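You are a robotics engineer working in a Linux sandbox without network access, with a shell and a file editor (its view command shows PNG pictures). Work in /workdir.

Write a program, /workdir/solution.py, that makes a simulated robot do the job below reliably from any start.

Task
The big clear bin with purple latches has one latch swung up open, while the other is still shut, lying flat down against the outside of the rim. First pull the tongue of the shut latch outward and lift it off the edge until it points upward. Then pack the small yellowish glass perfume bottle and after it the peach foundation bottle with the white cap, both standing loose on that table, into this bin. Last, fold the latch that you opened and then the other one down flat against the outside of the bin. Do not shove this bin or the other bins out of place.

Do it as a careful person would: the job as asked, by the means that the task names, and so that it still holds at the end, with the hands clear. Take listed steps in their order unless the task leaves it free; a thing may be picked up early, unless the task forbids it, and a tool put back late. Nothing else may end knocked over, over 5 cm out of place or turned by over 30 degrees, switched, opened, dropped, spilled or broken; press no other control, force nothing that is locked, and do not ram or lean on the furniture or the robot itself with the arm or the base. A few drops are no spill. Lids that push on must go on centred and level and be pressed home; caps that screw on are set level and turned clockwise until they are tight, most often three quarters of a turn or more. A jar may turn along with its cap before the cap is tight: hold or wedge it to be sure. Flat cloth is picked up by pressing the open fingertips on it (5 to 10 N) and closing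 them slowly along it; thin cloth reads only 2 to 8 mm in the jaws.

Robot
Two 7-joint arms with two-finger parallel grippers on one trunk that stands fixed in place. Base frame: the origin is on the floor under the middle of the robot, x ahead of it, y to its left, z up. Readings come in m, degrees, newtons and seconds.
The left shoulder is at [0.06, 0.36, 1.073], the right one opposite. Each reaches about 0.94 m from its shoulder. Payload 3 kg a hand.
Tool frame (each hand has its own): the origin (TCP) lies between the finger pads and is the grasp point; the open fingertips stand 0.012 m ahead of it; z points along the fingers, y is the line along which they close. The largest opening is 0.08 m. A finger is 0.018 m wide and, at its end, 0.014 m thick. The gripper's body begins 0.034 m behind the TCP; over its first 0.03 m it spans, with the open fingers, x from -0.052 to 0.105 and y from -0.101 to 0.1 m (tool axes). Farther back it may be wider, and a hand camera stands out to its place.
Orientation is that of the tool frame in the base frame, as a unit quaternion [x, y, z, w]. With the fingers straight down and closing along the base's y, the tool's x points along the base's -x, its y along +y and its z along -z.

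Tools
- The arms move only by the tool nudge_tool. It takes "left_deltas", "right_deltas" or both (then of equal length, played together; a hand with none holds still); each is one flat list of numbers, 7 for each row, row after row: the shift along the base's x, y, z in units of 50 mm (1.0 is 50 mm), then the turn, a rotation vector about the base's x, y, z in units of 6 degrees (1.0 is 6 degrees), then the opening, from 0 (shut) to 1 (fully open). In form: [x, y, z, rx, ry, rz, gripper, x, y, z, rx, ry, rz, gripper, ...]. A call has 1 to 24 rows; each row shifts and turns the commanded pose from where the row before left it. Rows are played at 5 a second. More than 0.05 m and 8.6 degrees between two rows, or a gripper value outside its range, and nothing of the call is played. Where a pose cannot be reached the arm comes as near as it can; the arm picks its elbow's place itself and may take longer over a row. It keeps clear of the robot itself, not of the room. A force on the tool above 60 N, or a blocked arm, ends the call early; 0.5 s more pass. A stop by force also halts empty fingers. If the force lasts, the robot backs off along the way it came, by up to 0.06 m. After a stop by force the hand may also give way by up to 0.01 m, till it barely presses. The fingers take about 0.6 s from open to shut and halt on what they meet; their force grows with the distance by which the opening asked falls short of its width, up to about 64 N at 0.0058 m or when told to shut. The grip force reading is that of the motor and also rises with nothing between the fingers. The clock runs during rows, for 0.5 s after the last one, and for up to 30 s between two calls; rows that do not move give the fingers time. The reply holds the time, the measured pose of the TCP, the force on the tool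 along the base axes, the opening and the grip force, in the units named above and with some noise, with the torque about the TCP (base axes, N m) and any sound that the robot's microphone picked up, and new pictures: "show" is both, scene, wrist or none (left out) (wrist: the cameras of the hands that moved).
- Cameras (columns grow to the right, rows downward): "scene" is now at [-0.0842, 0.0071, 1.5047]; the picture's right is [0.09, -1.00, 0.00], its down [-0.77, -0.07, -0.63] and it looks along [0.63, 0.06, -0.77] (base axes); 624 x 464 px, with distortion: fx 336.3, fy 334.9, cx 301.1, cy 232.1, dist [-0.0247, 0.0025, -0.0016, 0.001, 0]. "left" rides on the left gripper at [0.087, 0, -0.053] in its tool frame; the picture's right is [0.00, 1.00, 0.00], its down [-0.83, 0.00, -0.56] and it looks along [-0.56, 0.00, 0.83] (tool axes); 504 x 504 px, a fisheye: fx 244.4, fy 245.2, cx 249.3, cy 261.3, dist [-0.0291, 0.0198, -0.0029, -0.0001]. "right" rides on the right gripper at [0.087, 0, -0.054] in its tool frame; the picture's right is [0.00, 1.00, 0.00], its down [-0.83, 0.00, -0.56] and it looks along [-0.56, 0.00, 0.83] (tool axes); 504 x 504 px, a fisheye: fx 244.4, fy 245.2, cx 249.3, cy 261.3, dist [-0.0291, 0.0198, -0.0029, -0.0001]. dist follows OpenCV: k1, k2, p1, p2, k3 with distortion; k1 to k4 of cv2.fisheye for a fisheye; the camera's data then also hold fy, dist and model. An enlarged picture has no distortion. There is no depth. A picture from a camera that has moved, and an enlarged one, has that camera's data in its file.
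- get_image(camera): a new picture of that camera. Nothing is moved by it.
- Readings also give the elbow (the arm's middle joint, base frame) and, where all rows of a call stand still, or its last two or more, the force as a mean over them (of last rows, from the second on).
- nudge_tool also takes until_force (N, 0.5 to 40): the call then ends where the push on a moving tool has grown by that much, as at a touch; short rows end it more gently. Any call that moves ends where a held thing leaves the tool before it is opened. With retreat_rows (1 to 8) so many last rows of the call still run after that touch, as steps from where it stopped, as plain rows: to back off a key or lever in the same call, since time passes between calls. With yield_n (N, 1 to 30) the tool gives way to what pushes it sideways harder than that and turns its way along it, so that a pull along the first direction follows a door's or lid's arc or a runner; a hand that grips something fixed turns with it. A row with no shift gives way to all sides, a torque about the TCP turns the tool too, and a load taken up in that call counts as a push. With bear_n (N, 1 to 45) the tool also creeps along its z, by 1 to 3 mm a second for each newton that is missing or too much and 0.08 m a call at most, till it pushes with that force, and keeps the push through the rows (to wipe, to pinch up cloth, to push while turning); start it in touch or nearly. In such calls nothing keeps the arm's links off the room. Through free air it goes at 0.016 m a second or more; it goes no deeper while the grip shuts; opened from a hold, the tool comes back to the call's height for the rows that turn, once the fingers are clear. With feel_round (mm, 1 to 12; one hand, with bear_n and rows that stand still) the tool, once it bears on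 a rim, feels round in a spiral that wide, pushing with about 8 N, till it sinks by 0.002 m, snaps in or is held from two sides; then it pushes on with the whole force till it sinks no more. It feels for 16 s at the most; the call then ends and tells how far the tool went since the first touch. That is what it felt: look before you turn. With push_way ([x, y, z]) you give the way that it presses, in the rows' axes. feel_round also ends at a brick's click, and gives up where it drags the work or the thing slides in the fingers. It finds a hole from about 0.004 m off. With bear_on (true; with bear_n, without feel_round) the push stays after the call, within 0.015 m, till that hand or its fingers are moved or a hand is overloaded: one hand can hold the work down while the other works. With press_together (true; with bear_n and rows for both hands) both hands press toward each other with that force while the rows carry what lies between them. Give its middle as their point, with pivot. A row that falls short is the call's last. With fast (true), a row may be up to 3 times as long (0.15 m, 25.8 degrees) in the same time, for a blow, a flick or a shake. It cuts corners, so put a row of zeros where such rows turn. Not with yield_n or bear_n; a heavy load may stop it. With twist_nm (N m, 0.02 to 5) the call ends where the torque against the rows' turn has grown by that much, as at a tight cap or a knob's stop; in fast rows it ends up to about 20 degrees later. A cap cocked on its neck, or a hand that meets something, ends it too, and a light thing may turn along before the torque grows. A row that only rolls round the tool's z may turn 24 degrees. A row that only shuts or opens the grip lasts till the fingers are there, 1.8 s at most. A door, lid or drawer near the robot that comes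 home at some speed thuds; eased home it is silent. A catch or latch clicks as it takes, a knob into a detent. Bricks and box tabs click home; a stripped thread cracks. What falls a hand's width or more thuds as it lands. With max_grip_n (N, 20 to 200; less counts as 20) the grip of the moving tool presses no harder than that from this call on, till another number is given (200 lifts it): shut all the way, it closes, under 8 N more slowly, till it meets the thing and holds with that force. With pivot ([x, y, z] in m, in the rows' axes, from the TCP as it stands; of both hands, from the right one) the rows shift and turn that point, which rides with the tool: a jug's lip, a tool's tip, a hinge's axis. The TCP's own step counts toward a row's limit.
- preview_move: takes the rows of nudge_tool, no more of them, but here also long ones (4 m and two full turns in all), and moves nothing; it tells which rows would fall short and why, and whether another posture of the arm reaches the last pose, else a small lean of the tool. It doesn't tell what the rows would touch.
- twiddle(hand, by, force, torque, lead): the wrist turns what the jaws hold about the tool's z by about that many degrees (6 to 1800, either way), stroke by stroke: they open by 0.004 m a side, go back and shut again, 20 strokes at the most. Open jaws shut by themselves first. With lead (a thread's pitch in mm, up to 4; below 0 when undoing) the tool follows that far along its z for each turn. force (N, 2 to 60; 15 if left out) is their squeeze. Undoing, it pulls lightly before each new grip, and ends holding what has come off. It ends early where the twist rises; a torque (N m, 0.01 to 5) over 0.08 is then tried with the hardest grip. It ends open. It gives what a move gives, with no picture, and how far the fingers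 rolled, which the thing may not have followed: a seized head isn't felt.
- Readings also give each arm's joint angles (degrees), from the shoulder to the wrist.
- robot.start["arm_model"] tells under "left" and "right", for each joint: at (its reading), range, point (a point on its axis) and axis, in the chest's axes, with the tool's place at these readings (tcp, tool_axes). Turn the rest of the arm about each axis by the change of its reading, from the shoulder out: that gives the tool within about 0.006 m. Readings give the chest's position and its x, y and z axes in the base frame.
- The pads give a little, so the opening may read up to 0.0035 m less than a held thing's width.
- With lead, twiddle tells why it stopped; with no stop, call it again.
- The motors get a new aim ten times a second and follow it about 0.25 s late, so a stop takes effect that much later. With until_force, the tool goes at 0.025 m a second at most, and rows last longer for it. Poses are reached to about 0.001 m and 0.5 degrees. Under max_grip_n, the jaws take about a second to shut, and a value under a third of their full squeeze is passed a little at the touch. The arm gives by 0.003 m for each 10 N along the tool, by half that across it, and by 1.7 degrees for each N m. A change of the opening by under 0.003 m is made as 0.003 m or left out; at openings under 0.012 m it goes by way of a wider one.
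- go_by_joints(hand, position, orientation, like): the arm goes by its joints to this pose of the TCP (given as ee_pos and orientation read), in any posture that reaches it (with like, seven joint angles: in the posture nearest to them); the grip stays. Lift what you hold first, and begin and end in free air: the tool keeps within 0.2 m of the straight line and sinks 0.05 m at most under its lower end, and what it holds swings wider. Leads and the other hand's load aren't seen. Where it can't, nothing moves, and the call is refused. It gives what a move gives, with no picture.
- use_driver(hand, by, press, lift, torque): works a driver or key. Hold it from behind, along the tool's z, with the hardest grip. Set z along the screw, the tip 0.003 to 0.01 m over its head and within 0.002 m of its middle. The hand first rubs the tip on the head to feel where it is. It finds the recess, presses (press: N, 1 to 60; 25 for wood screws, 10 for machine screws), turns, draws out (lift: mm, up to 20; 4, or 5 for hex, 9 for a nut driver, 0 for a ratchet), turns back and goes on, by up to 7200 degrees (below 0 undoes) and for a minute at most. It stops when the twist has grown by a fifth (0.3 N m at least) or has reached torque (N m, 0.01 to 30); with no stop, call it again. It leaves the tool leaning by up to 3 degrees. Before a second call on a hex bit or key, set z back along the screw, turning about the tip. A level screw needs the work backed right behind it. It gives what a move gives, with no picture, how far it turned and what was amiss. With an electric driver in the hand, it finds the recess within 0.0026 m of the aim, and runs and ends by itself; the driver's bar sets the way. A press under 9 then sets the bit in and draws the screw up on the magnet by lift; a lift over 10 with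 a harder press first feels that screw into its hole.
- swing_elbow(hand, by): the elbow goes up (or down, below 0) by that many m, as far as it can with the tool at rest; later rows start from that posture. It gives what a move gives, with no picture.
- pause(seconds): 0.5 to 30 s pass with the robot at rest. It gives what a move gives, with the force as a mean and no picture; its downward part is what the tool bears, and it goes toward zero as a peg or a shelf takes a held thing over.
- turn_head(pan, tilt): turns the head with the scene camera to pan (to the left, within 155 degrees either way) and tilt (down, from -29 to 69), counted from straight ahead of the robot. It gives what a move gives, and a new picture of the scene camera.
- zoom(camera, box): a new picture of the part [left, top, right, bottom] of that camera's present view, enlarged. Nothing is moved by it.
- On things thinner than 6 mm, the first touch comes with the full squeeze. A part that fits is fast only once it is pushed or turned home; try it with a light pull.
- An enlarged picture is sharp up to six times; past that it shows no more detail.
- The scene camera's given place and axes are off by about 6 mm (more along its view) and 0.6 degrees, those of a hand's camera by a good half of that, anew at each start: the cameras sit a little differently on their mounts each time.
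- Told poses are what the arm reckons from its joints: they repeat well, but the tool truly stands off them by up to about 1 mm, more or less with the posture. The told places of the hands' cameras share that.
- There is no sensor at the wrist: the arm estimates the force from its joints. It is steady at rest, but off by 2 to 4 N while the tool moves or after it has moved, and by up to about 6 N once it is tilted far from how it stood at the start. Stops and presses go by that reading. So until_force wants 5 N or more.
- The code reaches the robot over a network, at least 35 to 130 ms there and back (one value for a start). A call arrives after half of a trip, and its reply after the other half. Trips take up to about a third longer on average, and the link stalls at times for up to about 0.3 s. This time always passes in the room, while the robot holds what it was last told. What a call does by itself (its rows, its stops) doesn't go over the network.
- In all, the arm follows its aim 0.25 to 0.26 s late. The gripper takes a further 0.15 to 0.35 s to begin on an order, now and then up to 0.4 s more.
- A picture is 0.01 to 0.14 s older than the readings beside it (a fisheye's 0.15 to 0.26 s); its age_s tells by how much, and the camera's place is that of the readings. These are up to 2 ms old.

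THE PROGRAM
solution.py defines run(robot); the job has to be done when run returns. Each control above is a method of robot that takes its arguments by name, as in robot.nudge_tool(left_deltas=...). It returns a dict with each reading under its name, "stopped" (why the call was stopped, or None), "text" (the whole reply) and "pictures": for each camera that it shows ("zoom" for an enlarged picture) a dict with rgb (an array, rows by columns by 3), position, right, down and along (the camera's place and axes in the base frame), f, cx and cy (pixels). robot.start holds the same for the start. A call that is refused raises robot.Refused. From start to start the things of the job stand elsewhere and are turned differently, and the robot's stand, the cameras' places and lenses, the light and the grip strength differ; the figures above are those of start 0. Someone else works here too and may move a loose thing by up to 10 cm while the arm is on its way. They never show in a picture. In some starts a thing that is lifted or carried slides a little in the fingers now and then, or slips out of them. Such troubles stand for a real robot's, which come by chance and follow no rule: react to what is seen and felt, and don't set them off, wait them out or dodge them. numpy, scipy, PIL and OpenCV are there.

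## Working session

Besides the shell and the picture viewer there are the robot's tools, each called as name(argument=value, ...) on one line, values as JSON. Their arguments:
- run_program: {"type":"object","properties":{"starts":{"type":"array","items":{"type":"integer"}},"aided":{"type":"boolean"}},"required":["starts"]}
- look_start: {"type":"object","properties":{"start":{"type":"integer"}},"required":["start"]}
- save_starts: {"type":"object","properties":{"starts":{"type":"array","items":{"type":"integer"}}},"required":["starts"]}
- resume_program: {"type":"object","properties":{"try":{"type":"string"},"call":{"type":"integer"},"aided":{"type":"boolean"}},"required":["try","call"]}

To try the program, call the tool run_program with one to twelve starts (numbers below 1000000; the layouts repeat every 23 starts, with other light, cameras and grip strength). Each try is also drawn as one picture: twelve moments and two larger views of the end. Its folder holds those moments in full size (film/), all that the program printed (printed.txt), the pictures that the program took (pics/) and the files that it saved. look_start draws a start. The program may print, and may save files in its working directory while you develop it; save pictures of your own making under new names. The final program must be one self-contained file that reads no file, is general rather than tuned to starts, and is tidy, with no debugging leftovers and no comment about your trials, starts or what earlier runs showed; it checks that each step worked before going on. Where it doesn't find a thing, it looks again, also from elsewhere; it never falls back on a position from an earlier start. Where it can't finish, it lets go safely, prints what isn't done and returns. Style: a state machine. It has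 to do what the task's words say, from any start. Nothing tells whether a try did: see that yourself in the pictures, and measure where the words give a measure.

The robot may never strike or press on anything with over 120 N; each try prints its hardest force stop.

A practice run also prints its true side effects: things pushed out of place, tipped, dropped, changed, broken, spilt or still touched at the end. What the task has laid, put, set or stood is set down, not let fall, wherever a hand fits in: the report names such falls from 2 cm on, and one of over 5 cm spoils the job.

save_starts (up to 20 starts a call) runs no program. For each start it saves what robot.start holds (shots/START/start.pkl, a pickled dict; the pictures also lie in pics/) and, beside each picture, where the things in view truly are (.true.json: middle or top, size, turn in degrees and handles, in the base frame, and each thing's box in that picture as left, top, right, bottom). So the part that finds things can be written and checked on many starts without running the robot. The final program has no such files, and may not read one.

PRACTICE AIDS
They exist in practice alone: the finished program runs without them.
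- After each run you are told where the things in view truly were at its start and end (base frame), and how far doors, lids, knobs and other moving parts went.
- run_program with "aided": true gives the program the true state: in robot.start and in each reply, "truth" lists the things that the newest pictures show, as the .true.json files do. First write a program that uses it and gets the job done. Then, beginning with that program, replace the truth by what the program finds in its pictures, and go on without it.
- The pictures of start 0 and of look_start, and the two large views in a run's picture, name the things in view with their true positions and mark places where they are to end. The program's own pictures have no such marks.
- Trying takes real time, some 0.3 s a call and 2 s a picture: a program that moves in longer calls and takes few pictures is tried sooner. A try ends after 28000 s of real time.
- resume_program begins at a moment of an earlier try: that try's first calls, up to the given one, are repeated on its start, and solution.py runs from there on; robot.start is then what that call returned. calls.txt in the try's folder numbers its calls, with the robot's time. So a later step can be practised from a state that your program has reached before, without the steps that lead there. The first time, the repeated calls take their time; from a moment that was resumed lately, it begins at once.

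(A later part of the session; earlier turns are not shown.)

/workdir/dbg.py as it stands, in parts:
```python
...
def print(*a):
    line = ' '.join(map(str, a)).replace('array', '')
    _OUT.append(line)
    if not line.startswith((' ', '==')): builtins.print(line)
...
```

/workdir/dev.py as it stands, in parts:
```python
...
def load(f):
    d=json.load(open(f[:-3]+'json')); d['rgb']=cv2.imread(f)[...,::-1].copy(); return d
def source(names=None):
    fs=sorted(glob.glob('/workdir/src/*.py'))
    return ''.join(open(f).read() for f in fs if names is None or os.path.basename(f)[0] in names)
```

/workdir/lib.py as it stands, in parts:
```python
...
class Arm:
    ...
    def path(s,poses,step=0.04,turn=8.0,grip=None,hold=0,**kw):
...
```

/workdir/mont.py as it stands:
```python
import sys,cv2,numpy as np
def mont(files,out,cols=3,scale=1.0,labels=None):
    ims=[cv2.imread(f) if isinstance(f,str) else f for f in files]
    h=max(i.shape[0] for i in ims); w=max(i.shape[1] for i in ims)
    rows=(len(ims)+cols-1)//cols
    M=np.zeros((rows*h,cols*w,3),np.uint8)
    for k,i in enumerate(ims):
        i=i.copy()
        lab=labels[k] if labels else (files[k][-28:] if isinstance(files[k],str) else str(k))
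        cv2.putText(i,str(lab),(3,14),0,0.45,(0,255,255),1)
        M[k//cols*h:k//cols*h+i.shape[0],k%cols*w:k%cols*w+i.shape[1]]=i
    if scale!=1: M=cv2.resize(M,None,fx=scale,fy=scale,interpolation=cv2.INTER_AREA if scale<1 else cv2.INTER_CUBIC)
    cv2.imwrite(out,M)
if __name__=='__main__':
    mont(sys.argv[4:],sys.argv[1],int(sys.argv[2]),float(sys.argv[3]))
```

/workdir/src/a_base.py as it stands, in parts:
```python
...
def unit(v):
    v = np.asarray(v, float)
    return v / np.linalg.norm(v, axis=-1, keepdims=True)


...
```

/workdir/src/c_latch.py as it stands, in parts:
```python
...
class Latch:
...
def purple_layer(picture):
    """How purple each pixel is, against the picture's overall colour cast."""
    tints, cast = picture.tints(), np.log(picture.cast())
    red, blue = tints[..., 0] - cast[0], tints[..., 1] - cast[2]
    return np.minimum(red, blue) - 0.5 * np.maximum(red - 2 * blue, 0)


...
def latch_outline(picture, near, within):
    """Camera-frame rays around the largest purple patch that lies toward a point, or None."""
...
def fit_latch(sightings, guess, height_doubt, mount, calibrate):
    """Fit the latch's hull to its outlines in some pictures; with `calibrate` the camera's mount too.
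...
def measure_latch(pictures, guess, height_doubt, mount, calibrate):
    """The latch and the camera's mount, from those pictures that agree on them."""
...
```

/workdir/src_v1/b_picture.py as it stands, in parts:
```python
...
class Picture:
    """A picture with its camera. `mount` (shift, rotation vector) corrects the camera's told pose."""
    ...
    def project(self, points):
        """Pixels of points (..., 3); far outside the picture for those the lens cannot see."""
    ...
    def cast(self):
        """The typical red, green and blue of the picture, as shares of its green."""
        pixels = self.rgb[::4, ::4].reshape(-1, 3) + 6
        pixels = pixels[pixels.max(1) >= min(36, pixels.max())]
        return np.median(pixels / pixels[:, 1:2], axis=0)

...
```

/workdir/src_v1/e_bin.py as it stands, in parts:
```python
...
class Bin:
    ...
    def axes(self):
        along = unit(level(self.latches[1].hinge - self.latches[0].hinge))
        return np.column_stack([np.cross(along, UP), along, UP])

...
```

```bash
cd /workdir && head -c 29000 src/h_job.py
```

```text
# ---------------------------------------------------------------- the job

class State(Enum):
    FIND_BIN = auto()
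    PULL_TONGUE = auto()
    LIFT_TONGUE = auto()
    FIND_CARTONS = auto()
    SURVEY_TABLE = auto()
    PICK = auto()
    SET_ASIDE = auto()
    STOW = auto()
    CHECK_PACKED = auto()
    FOLD_LATCH = auto()
    DONE = auto()
    GIVEN_UP = auto()


AFTER_TROUBLE = {
    State.FIND_BIN: State.FIND_BIN,
    State.PULL_TONGUE: State.FIND_BIN,
    State.LIFT_TONGUE: State.FIND_BIN,
    State.FIND_CARTONS: State.FIND_BIN,
    State.SURVEY_TABLE: State.SURVEY_TABLE,
    State.PICK: State.SURVEY_TABLE,
    State.SET_ASIDE: State.SURVEY_TABLE,
    State.STOW: State.FIND_BIN,
    State.CHECK_PACKED: State.SURVEY_TABLE,
    State.FOLD_LATCH: State.FIND_BIN,
}
MOST_TROUBLES = {State.PICK: 8, State.SET_ASIDE: 5, State.STOW: 5}   # else 3
MOST_STATES = 120

# Views of a latch: dip and swing.
CALIBRATION_VIEWS = (90, 40), (85, 10), (60, -10), (55, 30), (30, 20), (30, -25)
QUICK_VIEWS = (90, 40), (75, 20), (65, -5)

# A latch's angles.
SHUT_ANGLE = 5
CAUGHT_ANGLE = 12
OPEN_ANGLE = 168

# Where the end of the outer finger's pad goes: mm outward and upward from the hinge.
# To hook the tongue, each with the hand's dip:
HOOK_IN = (14, -41, 55), (-13, -41, 55), (-13, -38.5, 66)
# To lift it, each under the angle that it brings the tongue to:
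SWEEP_UP = {-90: (-10, -41), 15: (-9.5, -35), 30: (-2.5, -33), 57: (4, -27), 90: (8, -17), 120: (7, -8),
            144: (8, 8), 165: (5, 14), 180: (0, 17)}
SWEEP_DIP = 55
# To fold it:
SWEEP_DOWN = (-24, 10), (-2, 10), (6, 6), (12, 2), (14, -5), (12.5, -10), (11, -15), (10, -26)
FOLD_OPENING = 0.034

# Heights over the table.
TRAVEL_HEIGHT = 0.30     # of the empty hand
HOVER_HEIGHT = 0.24      # of the empty hand, fingers down
CARRY_HEIGHT = 0.225     # of a bottle's lowest point on its way into the bin

SURE = 0.36              # least score at which a bottle counts as seen
RELEASE_OPENING = 0.062


@dataclass
class Hold:
    """A bottle in a hand: where it was taken from, and the hand's pose there."""
    arm: Arm
    bottle: Bottle
    pose: tuple
    height: float        # of the TCP over what the bottle rests on


class Job:
    def __init__(self, robot):
        self.robot = robot
        self.arms = [Arm(robot, side) for side in ('left', 'right')]
        self.bin = None
        self.table = None
        self.cartons = []
        self.loose = {}
        self.packed = {}
        self.hold = None
        self.spot = None
        self.opened = False
        self.folded = 0
        self.troubles = Counter()

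    # ------------------------------------------------------------ the state machine

    def run(self):
        state = State.FIND_BIN
        for _ in range(MOST_STATES):
            if state in (State.DONE, State.GIVEN_UP):
                break
            try:
                state = getattr(self, state.name.lower())()
            except (Trouble, self.robot.Refused) as trouble:
                print(f'{state.name}: {trouble}')
                self.troubles[state] += 1
                self.make_safe()
                state = AFTER_TROUBLE[state] if self.troubles[state] < MOST_TROUBLES.get(state, 3) else State.GIVEN_UP
        self.withdraw()
        print('Done.' if state is State.DONE else 'Not done: ' + '; '.join(self.left_to_do()) + '.')

    def left_to_do(self):
        return (([] if self.opened else ['open the shut latch'])
                + [f'pack the {kind.name}' for kind in self.to_pack()]
                + ['fold the latch that was shut', 'fold the other latch'][self.folded:])

    def to_pack(self):
        return [kind for kind in (PERFUME, FOUNDATION) if kind not in self.packed]

    def next_step(self):
        if not self.opened:
            return State.PULL_TONGUE if self.bin.latch(0).angle < CAUGHT_ANGLE else State.LIFT_TONGUE
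        if self.to_pack():
            return State.SURVEY_TABLE if self.cartons else State.FIND_CARTONS
        return State.FOLD_LATCH if self.folded < 2 else State.DONE

    def make_safe(self):
        """Put a bottle that is still held back where it came from."""
        hold, self.hold = self.hold, None
        if hold is None:
            return
        try:
            if self.has_bottle(hold):
                height = hold.arm.aim[0][2] + 0.01
                if self.bin.covers(hold.arm.aim[0], 0.02):
                    height = self.over_table(CARRY_HEIGHT + hold.height)
                hold.arm.go(*hold.arm.route(raised(hold.pose, hold.pose[0][2] + 0.03), height), step=0.025)
                self.set_down(hold, hold.pose)
        except (Trouble, self.robot.Refused) as trouble:
            print(f'putting the bottle back: {trouble}')
        hold.arm.jaws(RELEASE_OPENING)

    def withdraw(self):
        self.make_safe()
        for arm in self.arms:
            try:
                self.park(arm)
            except (Trouble, self.robot.Refused) as trouble:
                print(f'withdrawing: {trouble}')

    # ------------------------------------------------------------ getting about and looking

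    def over_table(self, height):
        return self.bin.centre[2] + height

    def travel_height(self):
        return self.over_table(TRAVEL_HEIGHT) if self.bin else min(arm.rest[0][2] for arm in self.arms) - 0.15

    def park(self, arm):
        if np.linalg.norm(arm.aim[0] - arm.rest[0]) > 0.05:
            arm.go(*arm.route(arm.rest, self.travel_height()))

    def use(self, arm):
        """Get the other arm out of this one's way."""
        for other in self.arms:
            if other is not arm:
                self.park(other)
        return arm

    def best_arm(self, pose):
        return self.use(max(self.arms, key=lambda arm: arm.spare_reach(pose)))

    def pictures_from(self, arm, poses):
        """Pictures from those of the poses that the arm gets to."""
        pictures = []
        for pose in poses:
            way = [pose] if pictures else arm.route(pose, self.travel_height())
            if arm.can_follow(way):
                arm.go(way[0], step=0.03)
                arm.opening = MAX_OPENING
                arm.arrive(*way)
                pictures.append(arm.look())
        return pictures

    def look_at(self, arm, target, distance, slope, swings):
        pictures = self.pictures_from(arm, [arm.view_of(target, distance, slope, swing) for swing in swings])
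        if len(pictures) < 2:
            raise Trouble(f'the {arm.side} hand gets no view of {np.round(target, 2)}')
        return [self.table.view(picture) for picture in pictures]

    def measure(self, arm, latch):
        """Look at a latch closely. A hand's first look also calibrates its camera."""
        calibrate = arm.mount is None
        views = CALIBRATION_VIEWS if calibrate else QUICK_VIEWS
        pictures = self.pictures_from(arm, [arm.leaned(latch.view(*view), latch.hinge) for view in views])
        mount = np.zeros(6) if calibrate else arm.mount
        latch, arm.mount = measure_latch(pictures, latch, 0.008 if self.bin else 0.2, mount, calibrate)
        return latch

    def remeasure(self, arm, index):
        self.bin.latches[index] = self.measure(arm, self.bin.latch(index))
        return self.bin.latch(index)

    def surroundings(self, but=None):
        bottles = [bottle for kind, bottle in {**self.loose, **self.packed}.items() if kind is not but]
        return Surroundings(self.bin, self.table, bottles)

    # ------------------------------------------------------------ finding things

    def spot_latches(self):
        """Rough places of the two latches, from the pictures at the start or else from new ones."""
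        first_time = self.bin is None and not self.troubles[State.FIND_BIN]
        pair = first_time and find_latch_pair([Picture(data) for data in self.robot.start['pictures'].values()])
        if pair:
            return pair
        for arm in self.arms:
            self.park(arm)
        pictures = [arm.look() for arm in self.arms]
        for pan in (0, -30, 30, -60, 60):
            pictures.append(Picture(self.robot.turn_head(pan=pan, tilt=45)['pictures']['scene']))
            pair = pan > 0 and find_latch_pair(pictures)
            if pair:
                return pair
        raise Trouble('no bin with two purple latches is in view')

    def find_bin(self):
        pair = sorted(self.spot_latches(), key=lambda point: -point[1])
        latches = []
        for point, opposite in (pair, pair[::-1]):
            if self.bin:
                point = level(point) + self.over_table(HINGE_HEIGHT) * UP
            guess = Latch(point, unit(level(point - opposite)), 0.0)
            latches.append(self.measure(self.best_arm(guess.view(45, 0)), guess))
        latches = min(([first, second] for first in latches[0].readings() for second in latches[1].readings()),
                      key=lambda both: abs(both[0].hinge[2] - both[1].hinge[2]) > 0.008)
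        apart = latches[1].hinge - latches[0].hinge
        if abs(np.linalg.norm(apart) - HINGE_SPAN) > 0.012 or abs(apart[2]) > 0.008:
            raise Trouble('the purple things are not the latches of the big bin')
        if self.bin is None:
            latches.sort(key=lambda latch: latch.angle)
        else:
            latches.sort(key=lambda latch: -latch.out @ self.bin.latches[0].out)
        self.bin = Bin(latches)
        self.table = TableMap(self.bin.centre - 0.42 * self.bin.axes[:, 1])
        self.cartons = []
        return self.next_step()

    def survey_table(self):
        """Find the loose bottles and the bare table: beside the shut latch first, then all round the bin."""
        self.loose = {}
        latch = self.bin.latch(0)
        places = grid(self.table.around, 0.9, 0.005).reshape(-1, 3)
        places = places[~self.bin.covers(places, -0.01)]
        for out, ahead in ((0.27, 0), (0.1, -0.15), (0.5, -0.15), (0.75, 0), (-0.19, -0.3), (-0.55, 0)):
            target = latch.at(out, -HINGE_HEIGHT) + ahead * latch.ahead
            try:
                arm = self.best_arm((target + 0.2 * latch.out, hand_down(latch.ahead)))
                views = self.look_at(arm, target, 0.55, 36, (-30, 0, 30))
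            except Trouble:
                continue
            for view in views:
                self.table.add(view)
            for kind in self.to_pack():
                bottle, sure = find_bottle(views, kind, places)
                if sure > SURE and kind not in self.loose:
                    self.loose[kind] = bottle
            if len(self.loose) == len(self.to_pack()):
                return State.PICK
        missing = next(kind for kind in self.to_pack() if kind not in self.loose)
        if self.is_in_bin(missing, self.bin.centre):
            return self.next_step()
        raise Trouble(f'the {missing.name} is nowhere in view')

    def find_cartons(self):
        latch = self.bin.latch(0)
        over = self.bin.centre + (RIM_HEIGHT + 0.1) * UP
        arm = self.best_arm((over, hand_down(latch.ahead)))
        for shifts in ((-0.06, 0.06), (-0.1, 0, 0.1)):
            poses = [arm.drawn_in((over + shift * latch.out, hand_down(latch.ahead))) for shift in shifts]
            pictures = self.pictures_from(arm, poses)
            self.cartons = find_cartons(pictures, self.bin.centre, self.bin.axes) if len(pictures) > 1 else []
            if self.cartons:
                return State.SURVEY_TABLE
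        raise Trouble('no level place for the bottles is seen in the bin')

    def is_in_bin(self, kind, near):
        """Look into the bin for a bottle, and note it as packed if it is there."""
        arm = self.best_arm((near, hand_down(self.bin.axes[:, 0])))
        views = self.look_at(arm, level(near) + self.over_table(0.08) * UP, 0.3, 32, (-35, 0, 35))
        places = grid(self.bin.centre, 0.23, 0.005).reshape(-1, 3)
        places = places[self.bin.covers(places, -0.02)]
        for height in (near[2] - self.bin.centre[2], 0.005, 0.03, 0.055, 0.08):
            bottle, sure = find_bottle(views, kind, places + height * UP, on_table=False)
            if sure > SURE:
                self.packed[kind] = bottle
                return True
        return False

    # ------------------------------------------------------------ the latches

    def opening_arm(self):
        return self.best_arm(self.bin.latch(0).view(45, 0))

    def come_down_to(self, arm, pose, opening=MAX_OPENING):
        """Bring the hand down beside a latch, feeling for anything in the way."""
        above = raised(pose, self.over_table(HOVER_HEIGHT))
        arm.opening = opening
        arm.arrive(*arm.route(above, above[0][2]))
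        arm.arrive(pose, step=0.005, until_force=12)

    def pull_tongue(self):
        """Lever the tongue out of its catch, the way a bottle opener works.

        The back of the outer pad hooks the tongue's end, and the hand tilts till its palm bears on the hinge.
        So the catch's force stays within the hand, and the bin is not dragged along when the hand rolls outward.
        """
        arm = self.opening_arm()
        latch = self.remeasure(arm, 0)
        for tilt in (12, 13, 14):
            outside, behind, hooked = (latch.finger_at(*step) for step in HOOK_IN)
            clamped = swung(hooked, latch.tongue(TONGUE_LENGTH), np.cross(hooked[1][:, 2], latch.ahead), tilt)
            pulled, eased = (swung(pose, latch.hinge, np.cross(latch.out, UP), 20) for pose in (clamped, hooked))
            self.come_down_to(arm, outside)
            try:
                arm.go(behind, hooked, step=0.004, swing=3, settle=1)
                arm.go(clamped, swing=1, settle=2)
                arm.go(pulled, eased, swing=2)
            finally:
                arm.follow([latch.finger_at(-6, *HOOK_IN[0][1:]), outside], step=0.004, swing=3)
            latch = self.remeasure(arm, 0)
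            if latch.angle >= CAUGHT_ANGLE:
                return State.LIFT_TONGUE
        raise Trouble('the tongue does not come out of its catch')

    def lift_tongue(self):
        """Swing the loose tongue up with one finger."""
        arm = self.opening_arm()
        latch = self.bin.latch(0)
        for _ in range(3):
            first = max(angle for angle in SWEEP_UP if angle < latch.angle - 20)
            path = [latch.finger_at(*point, SWEEP_DIP) for angle, point in SWEEP_UP.items() if angle >= first]
            self.come_down_to(arm, (path[0][0] + 0.035 * latch.out, path[0][1]))
            arm.go(*path, step=0.004, settle=1)
            arm.go(arm.shifted(0.03 * latch.out), step=0.01)
            latch = self.remeasure(arm, 0)
            if latch.angle > OPEN_ANGLE:
                self.opened = True
                return self.next_step()
        raise Trouble(f'the latch only opened to {latch.angle:.0f} degrees')

    def fold_latch(self):
        index = self.folded
        latch = self.bin.latch(index)
        arm = self.best_arm((latch.hinge, latch.hand(90)))
        latch = self.remeasure(arm, index)
        for attempt in range(3):
            if latch.angle < SHUT_ANGLE:
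                break
            self.fold_down(arm, latch, grip=45 if attempt == 0 else 64)
            latch = self.remeasure(arm, index)
        if latch.angle >= SHUT_ANGLE:
            raise Trouble(f'the latch still stands off by {latch.angle:.0f} degrees')
        self.folded += 1
        return self.next_step()

    def fold_down(self, arm, latch, grip):
        """Push the tongue out and down with one finger, then squeeze it home against the wall."""
        for along in (0, 0.015, 0.03):
            at = replace(latch, hinge=latch.hinge - along * latch.ahead)
            above = at.finger_at(SWEEP_DOWN[0][0], 45, 90, FOLD_OPENING)
            path = [at.finger_at(*point, 90, FOLD_OPENING) for point in SWEEP_DOWN]
            if arm.reaches(above, *path, raised(path[-1], above[0][2])):
                break
        arm.opening = FOLD_OPENING
        arm.arrive(*arm.route(above, above[0][2]))
        arm.arrive(path[0], step=0.012)
        arm.go(*path[1:], step=0.004, settle=1)
        for opening in (0.027, 0.021, 0):
            arm.jaws(opening, max_grip_n=grip)
        arm.jaws(FOLD_OPENING)
        arm.go(raised(arm.aim, above[0][2]), step=0.02)

    # ------------------------------------------------------------ planning the bottles' moves

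    def grasps(self, arm, bottle, surroundings):
        """Ways for a hand to take a bottle, the best first."""
        if bottle.standing:
            place = bottle.base + bottle.kind.grip_height * UP
            ways = [arm.toward(place, swing) for swing in range(-105, 106, 15)]
        else:
            place = bottle.middle + 0.002 * UP
            ways = [way for way in (bottle.axis, -bottle.axis) if way @ arm.toward(place) > -0.5]
        options = []
        for way in ways:
            for lean in (0, 12, 24):
                pose = place, hand_down(way, lean)
                if arm.reaches(pose, raised(pose, self.over_table(HOVER_HEIGHT))):
                    room = surroundings.rate(pose, MAX_OPENING if bottle.standing else RELEASE_OPENING)
                    if room is not None:
                        options.append((room - 0.0004 * lean + 0.003 * way @ arm.toward(place), pose))
        options.sort(key=lambda option: -option[0])
        return [Hold(arm, bottle, pose, place[2] - self.over_table(0)) for _, pose in options]

    def set_downs(self, hold, spots, lift, surroundings):
        """Poses that rest a held bottle on one of the spots and are in reach from `lift` over the table."""
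        arm, options = hold.arm, []
        for spot in spots:
            for swing in range(-105, 106, 15):
                way = arm.toward(spot, swing)
                pose = spot + hold.height * UP, turn(UP, bearing(way) - bearing(-hold.pose[1][:, 0])) @ hold.pose[1]
                if arm.reaches(pose, raised(pose, self.over_table(lift))):
                    room = surroundings.rate(pose, RELEASE_OPENING)
                    if room is not None:
                        options.append((room + 0.003 * way @ arm.toward(spot), pose))
        return [pose for _, pose in sorted(options, key=lambda option: -option[0])]

    def stowings(self, hold, surroundings):
        """Poses that rest a held bottle in the bin. The far carton is filled first: it is harder to get at."""
        lift = CARRY_HEIGHT + hold.height
        if not hold.arm.reaches(raised(hold.pose, self.over_table(lift))):
            return []
        others = np.vstack([np.full(3, np.inf), *map(bottle_obstacles, self.packed.values())])
        for carton in sorted(self.cartons, key=lambda spot: -spot @ self.bin.latch(0).ahead):
            for shifts in ([(0, 0)], [(u, v) for u in (-0.02, 0, 0.02) for v in (-0.04, -0.02, 0, 0.02, 0.04)]):
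                if len(shifts) > 1 and hold.bottle.standing:
                    continue
                spots = [carton + self.bin.axes[:, :2] @ shift for shift in shifts]
                spots = [spot for spot in spots if np.linalg.norm((others - spot)[:, :2], axis=1).min() > 0.03]
                poses = self.set_downs(hold, spots, lift, surroundings)
                if poses:
                    return poses
        return []

    def direct_grasps(self, arm, bottle, surroundings):
        """Grasps from which the same hand can go on to stow the bottle."""
        verdicts, holds = {}, []
        for hold in self.grasps(arm, bottle, surroundings):
            lean = round(hold.pose[1][2, 2], 2)
            if arm.reaches(raised(hold.pose, self.over_table(CARRY_HEIGHT + hold.height))):
                if lean not in verdicts:
                    verdicts[lean] = bool(self.stowings(hold, surroundings))
                if verdicts[lean]:
                    holds.append(hold)
        return holds

    def plan_grasp(self, bottle, arms):
        """Grasps for one of the arms, and the state that follows them."""
        surroundings = self.surroundings(but=bottle.kind)
        arms = sorted(arms, key=lambda arm: np.linalg.norm(bottle.middle - arm.shoulder))
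        for arm in arms:
            holds = self.direct_grasps(arm, bottle, surroundings)
            if holds:
                return holds, State.STOW
        for arm in arms:
            holds = self.grasps(arm, bottle, surroundings)
            if holds:
                return holds, State.SET_ASIDE
        raise Trouble(f'no hand has room to take the {bottle.kind.name}')

    def free_spots(self, kind):
        """Places on the bare table with room all round, the best for the arm that packs the bin first."""
        room = self.table.room()
        free = (room > 0.055) & ~self.bin.covers(self.table.cells, 0.06)
        for other in self.loose.values():
            if other.kind is not kind:
                free &= np.linalg.norm(level(self.table.cells - other.middle), axis=2) > 0.08
        free[1::2] = free[:, 1::2] = False
        packer = min(self.arms, key=lambda arm: np.linalg.norm(self.bin.centre - arm.shoulder))
        spots = self.table.cells[free]
        spare = [packer.spare_reach((spot + TRAVEL_HEIGHT * UP, hand_down(packer.toward(spot)))) for spot in spots]
        return packer, spots[np.argsort(-np.minimum(spare, 0.05) - np.minimum(room[free], 0.1))]

    # ------------------------------------------------------------ moving the bottles

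    def pick(self):
        kind = self.to_pack()[0]
        bottle = self.loose[kind]
        arm = self.use(self.plan_grasp(bottle, self.arms)[0][0].arm)

        views = self.look_at(arm, level(bottle.middle) + self.over_table(0.04) * UP, 0.31, 38, (-35, 0, 35))
        for view in views:
            self.table.add(view)
        places = grid(level(bottle.middle) + self.over_table(0) * UP, 0.15, 0.005).reshape(-1, 3)
        bottle, sure = find_bottle(views, kind, places)
        if sure < SURE:
            raise Trouble(f'the {kind.name} is not where it was seen')
        self.loose[kind] = bottle

        holds, then = self.plan_grasp(bottle, [arm])
        for hold in holds[:8]:
            hover = raised(hold.pose, self.over_table(HOVER_HEIGHT))
            way = arm.route(hover, hover[0][2])
            if arm.can_follow([*way, hold.pose]):
                break
        else:
            raise Trouble(f'the {kind.name} is out of reach')
        arm.opening = MAX_OPENING if bottle.standing else RELEASE_OPENING
        arm.go(*way)
        arm.arrive(raised(hold.pose, hold.pose[0][2] + 0.055), step=0.025)
        self.confirm_place(arm, bottle)
        arm.go(hold.pose, step=0.012, settle=2, until_force=10)
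        self.confirm_place(arm, bottle)

        arm.jaws(0, max_grip_n=35)
        self.hold = hold
        if not self.has_bottle(hold):
            raise Trouble(f'the jaws did not close on the {kind.name}')
        self.carry([arm.shifted(0.02 * UP)], step=0.008)
        return then

    def confirm_place(self, arm, bottle):
        view = self.table.view(arm.look())
        near = grid(level(bottle.middle) + self.over_table(0) * UP, 0.03, 0.003).reshape(-1, 3)
        seen, sure = find_bottle([view], bottle.kind, near, standing=[bottle.standing])
        if sure < 0.25 or np.linalg.norm(seen.middle - bottle.middle) > 0.012:
            raise Trouble(f'the {bottle.kind.name} has moved')

    @staticmethod
    def has_bottle(hold):
        return abs(hold.arm.width - 2 * hold.bottle.kind.radius) < 0.012

    def carry(self, poses, step=0.025):
        arrived = self.hold.arm.follow(poses, step=step, swing=6, settle=2)
        self.hold.arm.aim = self.hold.arm.pose
        if not self.has_bottle(self.hold):
            raise Trouble(f'the {self.hold.bottle.kind.name} slipped out of the fingers')
        if not arrived:
            raise Trouble(f'the carry was stopped: {self.hold.arm.reply["stopped"] or "out of reach"}')

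    def set_down(self, hold, pose):
        """Lower a held bottle till it rests, let go of it, and lift the hand off it."""
        arm, last = hold.arm, np.inf
        for _ in range(5):
            touched = not arm.follow([(pose[0] - 0.02 * UP, pose[1])], step=0.003, until_force=5)
            if not self.has_bottle(hold):
                raise Trouble(f'the {hold.bottle.kind.name} slipped out of the fingers')
            if not touched:
                raise Trouble('there is nothing under the bottle')
            if last - arm.pose[0][2] < 0.002:
                break
            last = arm.pose[0][2]
        arm.jaws(arm.width + 0.008)
        arm.jaws(RELEASE_OPENING)
        self.hold = None
        arm.go(arm.shifted(0.04 * UP), step=0.015)

    def set_aside(self):
        """Put the bottle on the table where the other hand can take it."""
        hold = self.hold
        arm, bottle = hold.arm, hold.bottle
        surroundings = self.surroundings(but=bottle.kind)
        packer, spots = self.free_spots(bottle.kind)
        for spot in spots[:40]:
            for pose in self.set_downs(hold, [spot], HOVER_HEIGHT, surroundings)[:1]:
                spin = pose[1] @ hold.pose[1].T
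                there = Bottle(bottle.kind, pose[0] + spin @ (bottle.base - hold.pose[0]), spin @ bottle.axis)
                if not self.direct_grasps(packer, there, surroundings):
                    continue
                way = self.lowest_way(hold, pose, surroundings)
                if arm.can_follow([*way, pose]):
                    self.carry(way)
                    self.set_down(hold, pose)
                    self.loose[bottle.kind] = there
                    return State.PICK
        raise Trouble(f'there is no free place for the {bottle.kind.name}')

    def lowest_way(self, hold, pose, surroundings):
        """Poses that carry a held bottle to just over a pose on the table, no higher than need be."""
        above = raised(pose, pose[0][2] + 0.03)
        line = np.linspace(hold.pose[0], pose[0], 30)
        obstacles = np.vstack([surroundings.known, surroundings.guessed])
        apart = np.linalg.norm((obstacles[:, None] - line[2:])[..., :2], axis=2).min(1)
        under_bottle = obstacles[apart < (0.035 if hold.bottle.standing else 0.075), 2]
        under_hand = obstacles[apart < 0.125, 2]
        height = max(above[0][2], under_bottle.max(initial=0) + hold.height + 0.025, under_hand.max(initial=0) - 0.015)
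        return hold.arm.route(above, height)

    def stow(self):
        hold = self.hold
        arm = hold.arm
        for pose in self.stowings(hold, self.surroundings(but=hold.bottle.kind))[:8]:
            way = arm.route(raised(pose, pose[0][2] + 0.035), self.over_table(CARRY_HEIGHT + hold.height))
            if arm.can_follow([*way, pose]):
                self.carry(way)
                self.set_down(hold, pose)
                self.spot = pose[0] - hold.height * UP
                del self.loose[hold.bottle.kind]
                return State.CHECK_PACKED
        raise Trouble(f'there is no way into the bin for the {hold.bottle.kind.name}')

    def check_packed(self):
        kind = self.to_pack()[0]
        if not self.is_in_bin(kind, self.spot):
            raise Trouble(f'the {kind.name} is not seen in the bin')
        return self.next_step()


def run(robot):
    Job(robot).run()
```

```bash
cd /workdir && cat dbg.py ed.py d_log.py dev.py d_load.py; ls; ls runs | tail -30; for s in 4 6 13; do echo == $s; cat runs/023_start$s/trace.txt | cut -c1-170; done
```

```text
# ---- development tracing
import pickle, time as _time
np.set_printoptions(precision=3, suppress=True, linewidth=200)
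_LOG = []
def _trace():
    def wrap(name):
        f = getattr(Job, name)
        def g(self, *a, **k):
            print('==', name, 't=%.0f' % max(m.reply['t'] for m in self.arms))
            return f(self, *a, **k)
        setattr(Job, name, g)
    for s in State:
        if hasattr(Job, s.name.lower()): wrap(s.name.lower())
    fb = find_bottle
    def find_bottle_(views, kind, places, on_table=True, standing=(True, False)):
        b, sure = fb(views, kind, places, on_table, standing)
        print('   find', kind.name[:4], len(views), None if b is None else (int(b.standing), b.middle), '%.2f' % sure, [((b.middle - t['centre']) * 1000).round(0) for t in views[-1].picture.data[0]['truth'] if kind.name in t['name'] and b is not None])
        _LOG.append(('find', kind.name, [v.picture.data for v in views], places[[0, -1]], on_table, None if b is None else (b.base, b.axis), sure, views[0].known))
        return b, sure
    globals()['find_bottle'] = find_bottle_
    pi = Picture.__init__
    def pinit(self, data, mount=np.zeros(6)):
        pi(self, data, mount); self.data = ({k: v for k, v in data.items() if k != 'rgb'}, mount, cv2.imencode('.png', data['rgb'])[1])
    Picture.__init__ = pinit
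    ti = TableView.__init__
    def tinit(self, picture, points):
        ti(self, picture, points); self.known = points[::3].astype(np.float32)
    TableView.__init__ = tinit
    def look_(self):
        r = self.robot.get_image(camera=self.side); data = dict(r['pictures'][self.side])
        data['truth'] = [t for t in r.get('truth', []) if 'bottle' in t['name'] or 'latch' in t['name'] or 'cream' in t['name']]
        data['pose'] = self.pose
        return Picture(data) if self.mount is None else Picture(data, self.mount)
    Arm.look = look_
    ml = measure_latch
    def ml_(pictures, *a):
        L, m = ml(pictures, *a); print('   latch', len(pictures), L.hinge, '%.1f' % L.angle, [(((L.hinge - t['pivot']) * 1000).round(1), t['now']) for t in pictures[-1].data[0]['truth'] if 'pivot' in t and np.linalg.norm(L.hinge - t['pivot']) < 0.1]); return L, m
    globals()['measure_latch'] = ml_
    fc = find_cartons
    def fc_(*a):
        r = fc(*a); print('   cartons', r); return r
    globals()['find_cartons'] = fc_
    fo = Arm.follow
    def fo_(self, poses, **k):
        r = fo(self, poses, **k)
        if not r or 'max_grip_n' in k or k.get('until_force',99)<11 or k.get('swing')==1 or 'ound' in self.reply['text']:
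            t = self.reply['text']
            print('   ', self.side, r, self.pose[0], 'to', poses[-1][0], 'lean %.0f' % np.degrees(np.arccos(np.clip(-self.pose[1][2, 2], -1, 1))), 'w %.1f' % (self.width * 1000), np.array(self.reply[self.side + '_force']), 'tq %.2f g %.0f' % (np.linalg.norm(self.reply[self.side + '_ft_torque']), self.reply[self.side + '_grip_force']), str(self.reply['stopped']).replace('the force on the tool changed by as much as was asked', 'touch')[:130], t[t.find('ound') - 1:][:50].split('\n')[0] if 'ound' in t else '')
        return r
    Arm.follow = fo_
    cf = Arm.can_follow
    def cf_(self, poses):
        r = cf(self, poses)
        if not r: print('    cannot', self.side, poses[-1][0], [round(self.spare_reach(p), 3) for p in poses])
        return r
    Arm.can_follow = cf_
_trace()
import builtins
_OUT = []
def print(*a):
    line = ' '.join(map(str, a)).replace('array', '')
    _OUT.append(line)
    if not line.startswith((' ', '==')): builtins.print(line)
def run(robot):
    try: Job(robot).run()
    finally:
        pickle.dump(_LOG, open('log.pkl', 'wb')); open('trace.txt', 'w').write('\n'.join(_OUT) + '\n')
def sub(path, old, new, count=1):
    path = path if '/' in path or path in ('dbg.py',) else [f for f in __import__('glob').glob('/workdir/src/*.py') if f.split('/')[-1][0] == path][0]
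    s = open(path).read()
    assert s.count(old) >= 1, ('missing', old[:60])
    assert count is None or s.count(old) == count, ('count', s.count(old), old[:60])
    open(path, 'w').write(s.replace(old, new))
def between(path, start, end, new):
    path = [f for f in __import__('glob').glob('/workdir/src/*.py') if f.split('/')[-1][0] == path][0]
    s = open(path).read(); i = s.index(start); j = len(s) if end is None else s.index(end, i)
    open(path, 'w').write(s[:i] + new + s[j:])
from dev import *
from mont import mont
exec(source('abcde'))
def entries(run):
    return pickle.load(open(f'runs/{run}/log.pkl','rb'))
def pic(d):
    data,mount,png=d; return Picture({**data,'rgb':cv2.imdecode(png,1)},mount)
def kind_of(e): return PERFUME if 'perf' in e[1] else FOUNDATION
def draw(p,kind,base,axis,col=(0,255,0),im=None):
    if im is None: im=np.ascontiguousarray(p.rgb[...,::-1].astype(np.uint8))
    fr=np.linalg.svd(axis[None])[2]; ring=heading(np.arange(0,360,20))[:,:2]@fr[1:]
    for lo,hi,r in [kind.band,(kind.cap_from,kind.height,0.016)]:
        px=p.project(np.vstack([base+lo*axis+r*ring,base+hi*axis+r*ring]))
        cv2.polylines(im,[cv2.convexHull((px*8).astype(np.int32))],True,col,1,cv2.LINE_AA,3)
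    return im
if __name__=='__main__':
    E=entries(sys.argv[1]); ims=[];labs=[]
    if len(sys.argv)==2:
        for i,e in enumerate(E): print(i,e[1],len(e[2]),e[4],round(e[6],2))
        sys.exit()
    for i in map(int,sys.argv[2:]):
        e=E[i]
        for d in e[2]:
            p=pic(d); ims.append((draw(p,kind_of(e),*e[5]) if e[5] else p.rgb[...,::-1].astype(np.uint8))[:430].copy()); labs.append(f'{i} {e[6]:.2f}')
    mont(ims,'v/a.png',3,1.0 if len(ims)<=6 else 0.8,labs)
import json,glob,pickle,time,os,sys
import numpy as np, cv2
np.set_printoptions(precision=2,suppress=True,linewidth=200)
def load(f):
    d=json.load(open(f[:-3]+'json')); d['rgb']=cv2.imread(f)[...,::-1].copy(); return d
def source(names=None):
    fs=sorted(glob.glob('/workdir/src/*.py'))
    return ''.join(open(f).read() for f in fs if names is None or os.path.basename(f)[0] in names)
from dev import *
exec(source('abcd'))
STARTS=[1,2,5,7,12,13,15,18,19,22]
def dataset(s):
    T,log=pickle.load(open(f'runs/010_start{s}/views.pkl','rb'))
    Ls=sorted([t for t in T if 'latch' in t['name']],key=lambda t:t['now'])
    a,b=[np.array(t['pivot']) for t in Ls]; v=unit(b-a)
    mounts={}
    for side,h,o in [('left',b,v),('right',a,-v)]:
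        P=[Picture(d) for sd,tag,d,tr,pose in log if sd==side and tag[0]=='latch' and not (side=='right' and tag[1:]==(90,-35))]
        if P: mounts[side]=fit_latch([(p,latch_outline(p,h,0.08)) for p in P],Latch(h,o,0),np.zeros(6),True)[1]
    things={}
    for l in log:
        for t in l[3]: things[t['name'],tuple(t['centre'])]=t
    for t in T: things[t['name'],tuple(t['centre'])]=t
    B={n:np.array([t for t in things.values() if n in t['name'] and 'bottle' in t['name']][0]['centre']) for n in ['perfume','peach foundation']}
    views=[(tag,Picture(d,mounts[sd])) for sd,tag,d,tr,pose in log]
    return dict(a=a,b=b,v=v,u=np.cross(v,UP),tab=a[2]-0.177,B=B,views=views,things=list(things.values()))
col.py
d_load.py
d_log.py
dbg.py
dev.py
e1.py
e10.py
e11.py
e12.py
e13.py
e14.py
e15.py
e2.py
e3.py
e4.py
e5.py
e6.py
e7.py
e8.py
e9.py
ed.py
g.py
lib.py
mont.py
only_latch.py
ortho.py
pics
pur.py
runs
shots
solution.py
src
src_v1
start0
t_bot.py
t_col.py
t_fit.py
t_fit2.py
t_kit.py
t_ov.py
t_pair.py
t_reach.py
t_ref.py
t_show.py
tr.py
tr2.py
v
014_start0
014_start1
014_start2
014_start5
015_start2
015_start3
015_start4
015_start5
015_start6
015_start7
016_start3
016_start4
017_start4
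018_start2
018_start3
018_start4
019_start4
020_start2
020_start4
021_start4
022_start2
022_start4
023_start10
023_start11
023_start13
023_start2
023_start4
023_start6
023_start8
023_start9
== 4
== find_bin t=0
   latch 6 [0.665 0.484 0.909] 180.7 [(([-0.4, -0.9,  0.1]), 180.0)]
   latch 6 [0.707 0.112 0.91 ] 0.5 [(([1. , 0.5, 0.5]), 0.0)]
== pull_tongue t=47
   latch 3 [0.707 0.112 0.908] -0.6 [(([ 1.3,  0.8, -0.8]), 0.0)]
    right True [0.703 0.156 0.897] to [0.704 0.156 0.897] lean 26 w 80.0 [-0.8 -1.1  5.3] tq 0.73 g 0 None 
   latch 3 [0.706 0.114 0.909] 30.0 [(([0.1, 0.7, 0.2]), 29.0)]
== lift_tongue t=88
   latch 3 [0.705 0.114 0.911] 181.1 [(([-0. , -1. ,  2.1]), 180.0)]
== fold_latch t=112
   latch 3 [0.706 0.114 0.908] 180.6 [(([ 0.9, -0.6, -0.5]), 180.0)]
    left True [0.706 0.12  0.895] to [0.705 0.121 0.894] lean 0 w 27.0 [0.4 0.1 0. ] tq 0.35 g 0 None 
    left True [0.706 0.12  0.895] to [0.705 0.121 0.894] lean 0 w 21.3 [ 0.5 -0.6 -0.4] tq 0.36 g 1 None 
    left True [0.706 0.121 0.895] to [0.705 0.121 0.894] lean 0 w 16.5 [0.3 0.8 1. ] tq 0.60 g 23 None 
   latch 3 [0.706 0.114 0.909] -0.4 [(([ 1. , -0.4, -0.2]), 0.0)]
== fold_latch t=155
   latch 3 [0.664 0.487 0.909] 180.6 [(([ 0.5, -0.6,  0. ]), 180.0)]
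    left True [0.665 0.481 0.894] to [0.665 0.48  0.895] lean 0 w 26.5 [1.1 0.6 0.4] tq 0.32 g 0 None 
    left True [0.665 0.481 0.894] to [0.665 0.48  0.895] lean 0 w 21.0 [-0.4  1.6 -0.2] tq 0.11 g 1 None 
    left True [0.665 0.48  0.894] to [0.665 0.48  0.895] lean 0 w 16.3 [ 0.1 -1.5  0.5] tq 0.13 g 21 None 
   latch 3 [0.664 0.487 0.91 ] -0.4 [(([-0.3, -0. ,  1.3]), 0.0)]
Done.
== 6
== find_bin t=0
   latch 6 [0.719 0.418 0.91 ] 179.8 [(([-0.6, -0.2,  0.4]), 180.0)]
   latch 6 [0.702 0.043 0.91 ] 0.6 [(([-0.3,  1.1, -0.1]), 0.0)]
== pull_tongue t=48
   latch 3 [0.702 0.043 0.91 ] -0.1 [(([-0. ,  0.9, -0.4]), 0.0)]
    right True [0.705 0.087 0.898] to [0.706 0.087 0.898] lean 26 w 79.9 [-0.7 -2.4  0. ] tq 0.46 g 0 None 
   latch 3 [0.702 0.044 0.909] 24.9 [(([-0.1,  0.5, -1.4]), 24.9)]
== lift_tongue t=91
   latch 3 [0.702 0.046 0.909] 180.6 [(([ 0.2,  1.4, -1. ]), 180.0)]
== fold_latch t=116
   latch 3 [0.703 0.046 0.91 ] 180.6 [(([ 1. ,  0.7, -0.2]), 180.0)]
    left True [0.704 0.052 0.896] to [0.703 0.053 0.896] lean 1 w 26.7 [ 0.6 -2.2  1. ] tq 0.25 g 0 None 
    left True [0.703 0.052 0.896] to [0.703 0.053 0.896] lean 1 w 21.1 [ 0.3 -3.6  1. ] tq 0.22 g 1 None 
    left True [0.704 0.053 0.896] to [0.703 0.053 0.896] lean 1 w 16.2 [0.5 0.8 0.7] tq 0.29 g 34 None 
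   latch 3 [0.704 0.047 0.91 ] -0.0 [(([ 0.6, -0.4,  0. ]), 0.0)]
== fold_latch t=161
   latch 3 [0.719 0.422 0.91 ] 179.2 [(([ 0.2,  0. , -0.3]), 179.9)]
    left True [0.718 0.416 0.896] to [0.719 0.415 0.896] lean 0 w 27.0 [-0.8 -0.8 -0.4] tq 0.18 g 0 None 
    left True [0.718 0.417 0.896] to [0.719 0.415 0.896] lean 0 w 21.3 [-0.8  0.6 -0.4] tq 0.17 g 1 None 
    left True [0.718 0.416 0.896] to [0.719 0.415 0.896] lean 1 w 16.2 [-0.2 -0.4  0.5] tq 0.38 g 34 None 
   latch 3 [0.719 0.423 0.911] -1.4 [(([0.1, 1. , 0.7]), 0.0)]
Done.
== 13
== find_bin t=0
   latch 6 [0.657 0.473 0.924] 180.2 [(([-0.1, -0.6, -0.7]), 180.0)]
   latch 6 [0.692 0.099 0.924] 2.4 [(([ 0.6,  0.2, -0.5]), 0.0)]
== pull_tongue t=47
   latch 3 [0.692 0.099 0.924] 0.9 [(([ 0.5,  0.2, -1.1]), 0.0)]
    right True [0.689 0.143 0.913] to [0.689 0.144 0.913] lean 26 w 79.9 [0.9 1.2 2.9] tq 0.77 g 0 None 
PULL_TONGUE: the latch is not seen clearly
== find_bin t=87
   latch 3 [0.657 0.476 0.925] 180.3 [(([ 0.6, -0.3, -0.3]), 180.0)]
   latch 3 [0.691 0.102 0.924] 33.0 [(([ 1.5,  0. , -1. ]), 31.2)]
== lift_tongue t=123
   latch 3 [0.692 0.103 0.924] 181.5 [(([ 0.7,  0.5, -0.8]), 180.0)]
== fold_latch t=147
   latch 3 [0.692 0.103 0.923] 180.0 [(([ 0.6,  1. , -1.8]), 180.0)]
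    left True [0.691 0.11  0.91 ] to [0.691 0.11  0.909] lean 0 w 26.9 [ 1.5 -1.3  1. ] tq 0.31 g 0 None 
    left True [0.691 0.109 0.909] to [0.691 0.11  0.909] lean 0 w 21.1 [ 1.4 -3.1  0. ] tq 0.40 g 1 None 
    left True [0.691 0.11  0.909] to [0.691 0.11  0.909] lean 0 w 16.3 [1.  1.2 0.6] tq 0.40 g 50 None 
   latch 3 [0.691 0.104 0.923] -0.7 [(([ 0.4, -0.2, -1.6]), 0.0)]
== fold_latch t=190
   latch 3 [0.656 0.478 0.924] 180.4 [(([ 1. , -0.2, -1. ]), 180.0)]
    left True [0.657 0.471 0.91 ] to [0.657 0.471 0.91 ] lean 0 w 27.2 [ 0.9 -1.9  1.5] tq 0.34 g 0 None 
    left True [0.657 0.471 0.91 ] to [0.657 0.471 0.91 ] lean 0 w 21.4 [ 1.2 -0.5  1.5] tq 0.36 g 1 None 
    left True [0.657 0.471 0.91 ] to [0.657 0.471 0.91 ] lean 0 w 16.3 [ 1.6 -2.4  1.9] tq 0.28 g 50 None 
   latch 3 [0.656 0.477 0.924] -1.5 [(([ 0.8,  0.3, -0.5]), 0.0)]
Done.
```

```bash
cd /workdir && ls runs/023_start13/pics | grep png | tr '\n' ' '; cat mont.py; cat > t13.py <<'E'
from dev import *
from mont import mont
exec(source('abc'))
fs=sorted(glob.glob('runs/023_start13/pics/*right.png'))
fs=[f for f in fs if not os.path.basename(f).startswith('000')]
P=[Picture(load(f)) for f in fs[:6]]
out=unit(np.array([.692-.657,.099-.473,0]))
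g=Latch(np.array([0.692,0.099,0.924]),out,0)
L,m=measure_latch(P,g,0.2,np.zeros(6),True); print(L,m)
for k in (6,9,12):
    P=[Picture(load(f),m) for f in fs[k:k+3]]
    S=[(p,latch_outline(p,g.hinge,0.08)) for p in P]
    print([None if s[1] is None else len(s[1]) for s in S])
    S=[s for s in S if s[1] is not None]
    print(fit_latch(S,g,0.008,m,False)[::2])
    for i in range(len(S)): print('  ',fit_latch(S[:i]+S[i+1:],g,0.008,m,False)[::2])
mont([cv2.imread(f) for f in fs[9:12]],'v/a.png',3,1.0)
E
python t13.py
```

```text
000_left.png 000_right.png 000_scene.png 006_left.png 011_left.png 015_left.png 020_left.png 024_left.png 029_left.png 036_right.png 040_right.png 045_right.png 049_right.png 054_right.png 058_right.png 063_right.png 068_right.png 072_right.png 086_right.png 091_right.png 095_right.png 098_left.png 099_right.png 100_scene.png 101_scene.png 102_scene.png 106_left.png 111_left.png 115_left.png 123_right.png 127_right.png 132_right.png 143_right.png 147_right.png 151_right.png 157_left.png 162_left.png 166_left.png 180_left.png 184_left.png 188_left.png 193_left.png 197_left.png 201_left.png 215_left.png 219_left.png 223_left.png import sys,cv2,numpy as np
def mont(files,out,cols=3,scale=1.0,labels=None):
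    ims=[cv2.imread(f) if isinstance(f,str) else f for f in files]
    h=max(i.shape[0] for i in ims); w=max(i.shape[1] for i in ims)
    rows=(len(ims)+cols-1)//cols
    M=np.zeros((rows*h,cols*w,3),np.uint8)
    for k,i in enumerate(ims):
        i=i.copy()
        lab=labels[k] if labels else (files[k][-28:] if isinstance(files[k],str) else str(k))
        cv2.putText(i,str(lab),(3,14),0,0.45,(0,255,255),1)
        M[k//cols*h:k//cols*h+i.shape[0],k%cols*w:k%cols*w+i.shape[1]]=i
    if scale!=1: M=cv2.resize(M,None,fx=scale,fy=scale,interpolation=cv2.INTER_AREA if scale<1 else cv2.INTER_CUBIC)
    cv2.imwrite(out,M)
if __name__=='__main__':
    mont(sys.argv[4:],sys.argv[1],int(sys.argv[2]),float(sys.argv[3]))
Latch(hinge=array([0.69, 0.1 , 0.92]), out=array([ 0.1, -1. , -0. ]), angle=np.float64(2.4174424850212106)) [-0.    0.   -0.01 -0.    0.   -0.01]
[28, 28, 28]
(Latch(hinge=array([0.69, 0.1 , 0.92]), out=array([ 0.1, -1. , -0. ]), angle=np.float64(0.8828702365318948)), array([0.26, 0.26, 0.3 ]))
   (Latch(hinge=array([0.69, 0.1 , 0.92]), out=array([ 0.1, -1. , -0. ]), angle=np.float64(0.7339722261451403)), array([0.27, 0.25]))
   (Latch(hinge=array([0.69, 0.1 , 0.92]), out=array([ 0.1, -1. , -0. ]), angle=np.float64(1.0768142746009663)), array([0.28, 0.28]))
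   (Latch(hinge=array([0.69, 0.1 , 0.92]), out=array([ 0.1 , -0.99, -0.  ]), angle=np.float64(-0.12169502194571462)), array([0.22, 0.22]))
[26, 27, 27]
(Latch(hinge=array([0.69, 0.1 , 0.92]), out=array([ 0.07, -1.  , -0.  ]), angle=np.float64(32.27539970171752)), array([3.15, 2.78, 1.35]))
   (Latch(hinge=array([0.69, 0.1 , 0.92]), out=array([ 0.09, -1.  , -0.  ]), angle=np.float64(32.26882716199879)), array([3.1 , 0.43]))
   (Latch(hinge=array([0.69, 0.1 , 0.92]), out=array([ 0.09, -1.  , -0.  ]), angle=np.float64(32.17761843762032)), array([3.49, 0.53]))
   (Latch(hinge=array([0.71, 0.12, 0.88]), out=array([ 0.1, -1. , -0. ]), angle=np.float64(140.51832023085367)), array([2.55, 2.19]))
[None, 28, 32]
(Latch(hinge=array([0.69, 0.1 , 0.92]), out=array([ 0.1, -1. , -0. ]), angle=np.float64(31.403139414196485)), array([0.31, 0.32]))
   (Latch(hinge=array([0.69, 0.1 , 0.92]), out=array([ 0.1, -1. , -0. ]), angle=np.float64(31.697103708784372)), array([0.1]))
   (Latch(hinge=array([0.69, 0.1 , 0.92]), out=array([ 0.09, -1.  , -0.  ]), angle=np.float64(31.263181838219673)), array([0.16]))
```

View /workdir/v/a.png

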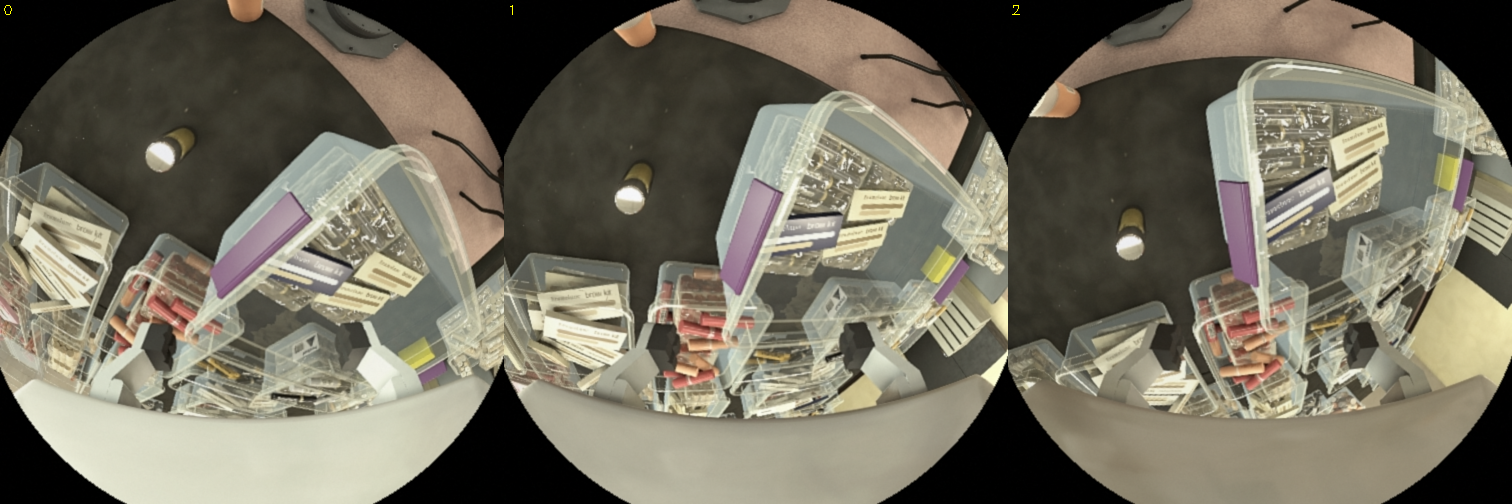

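```bash
cd /workdir && cat >> t13.py <<'E'
ims=[]
for f in fs[9:13]:
    p=Picture(load(f),m); pl=purple_layer(p)
    r=latch_outline(p,g.hinge,0.08)
    im=cv2.imread(f)
    if r is not None:
        px=p.project(p.eye+r@p.axes.T); cv2.polylines(im,[(px*8).astype(np.int32)],True,(0,255,0),1,cv2.LINE_AA,3)
    print(p.cast())
    ims.append(np.vstack([im[140:360,150:370],cv2.applyColorMap(np.clip(pl*500,0,255).astype(np.uint8),cv2.COLORMAP_JET)[140:360,150:370]]))
mont(ims,'v/a.png',4,1.7)
E
python t13.py | tail -4
```

```text
[1.03 1.   0.86]
[1.03 1.   0.86]
[1.05 1.   0.85]
[1.06 1.   0.85]
```

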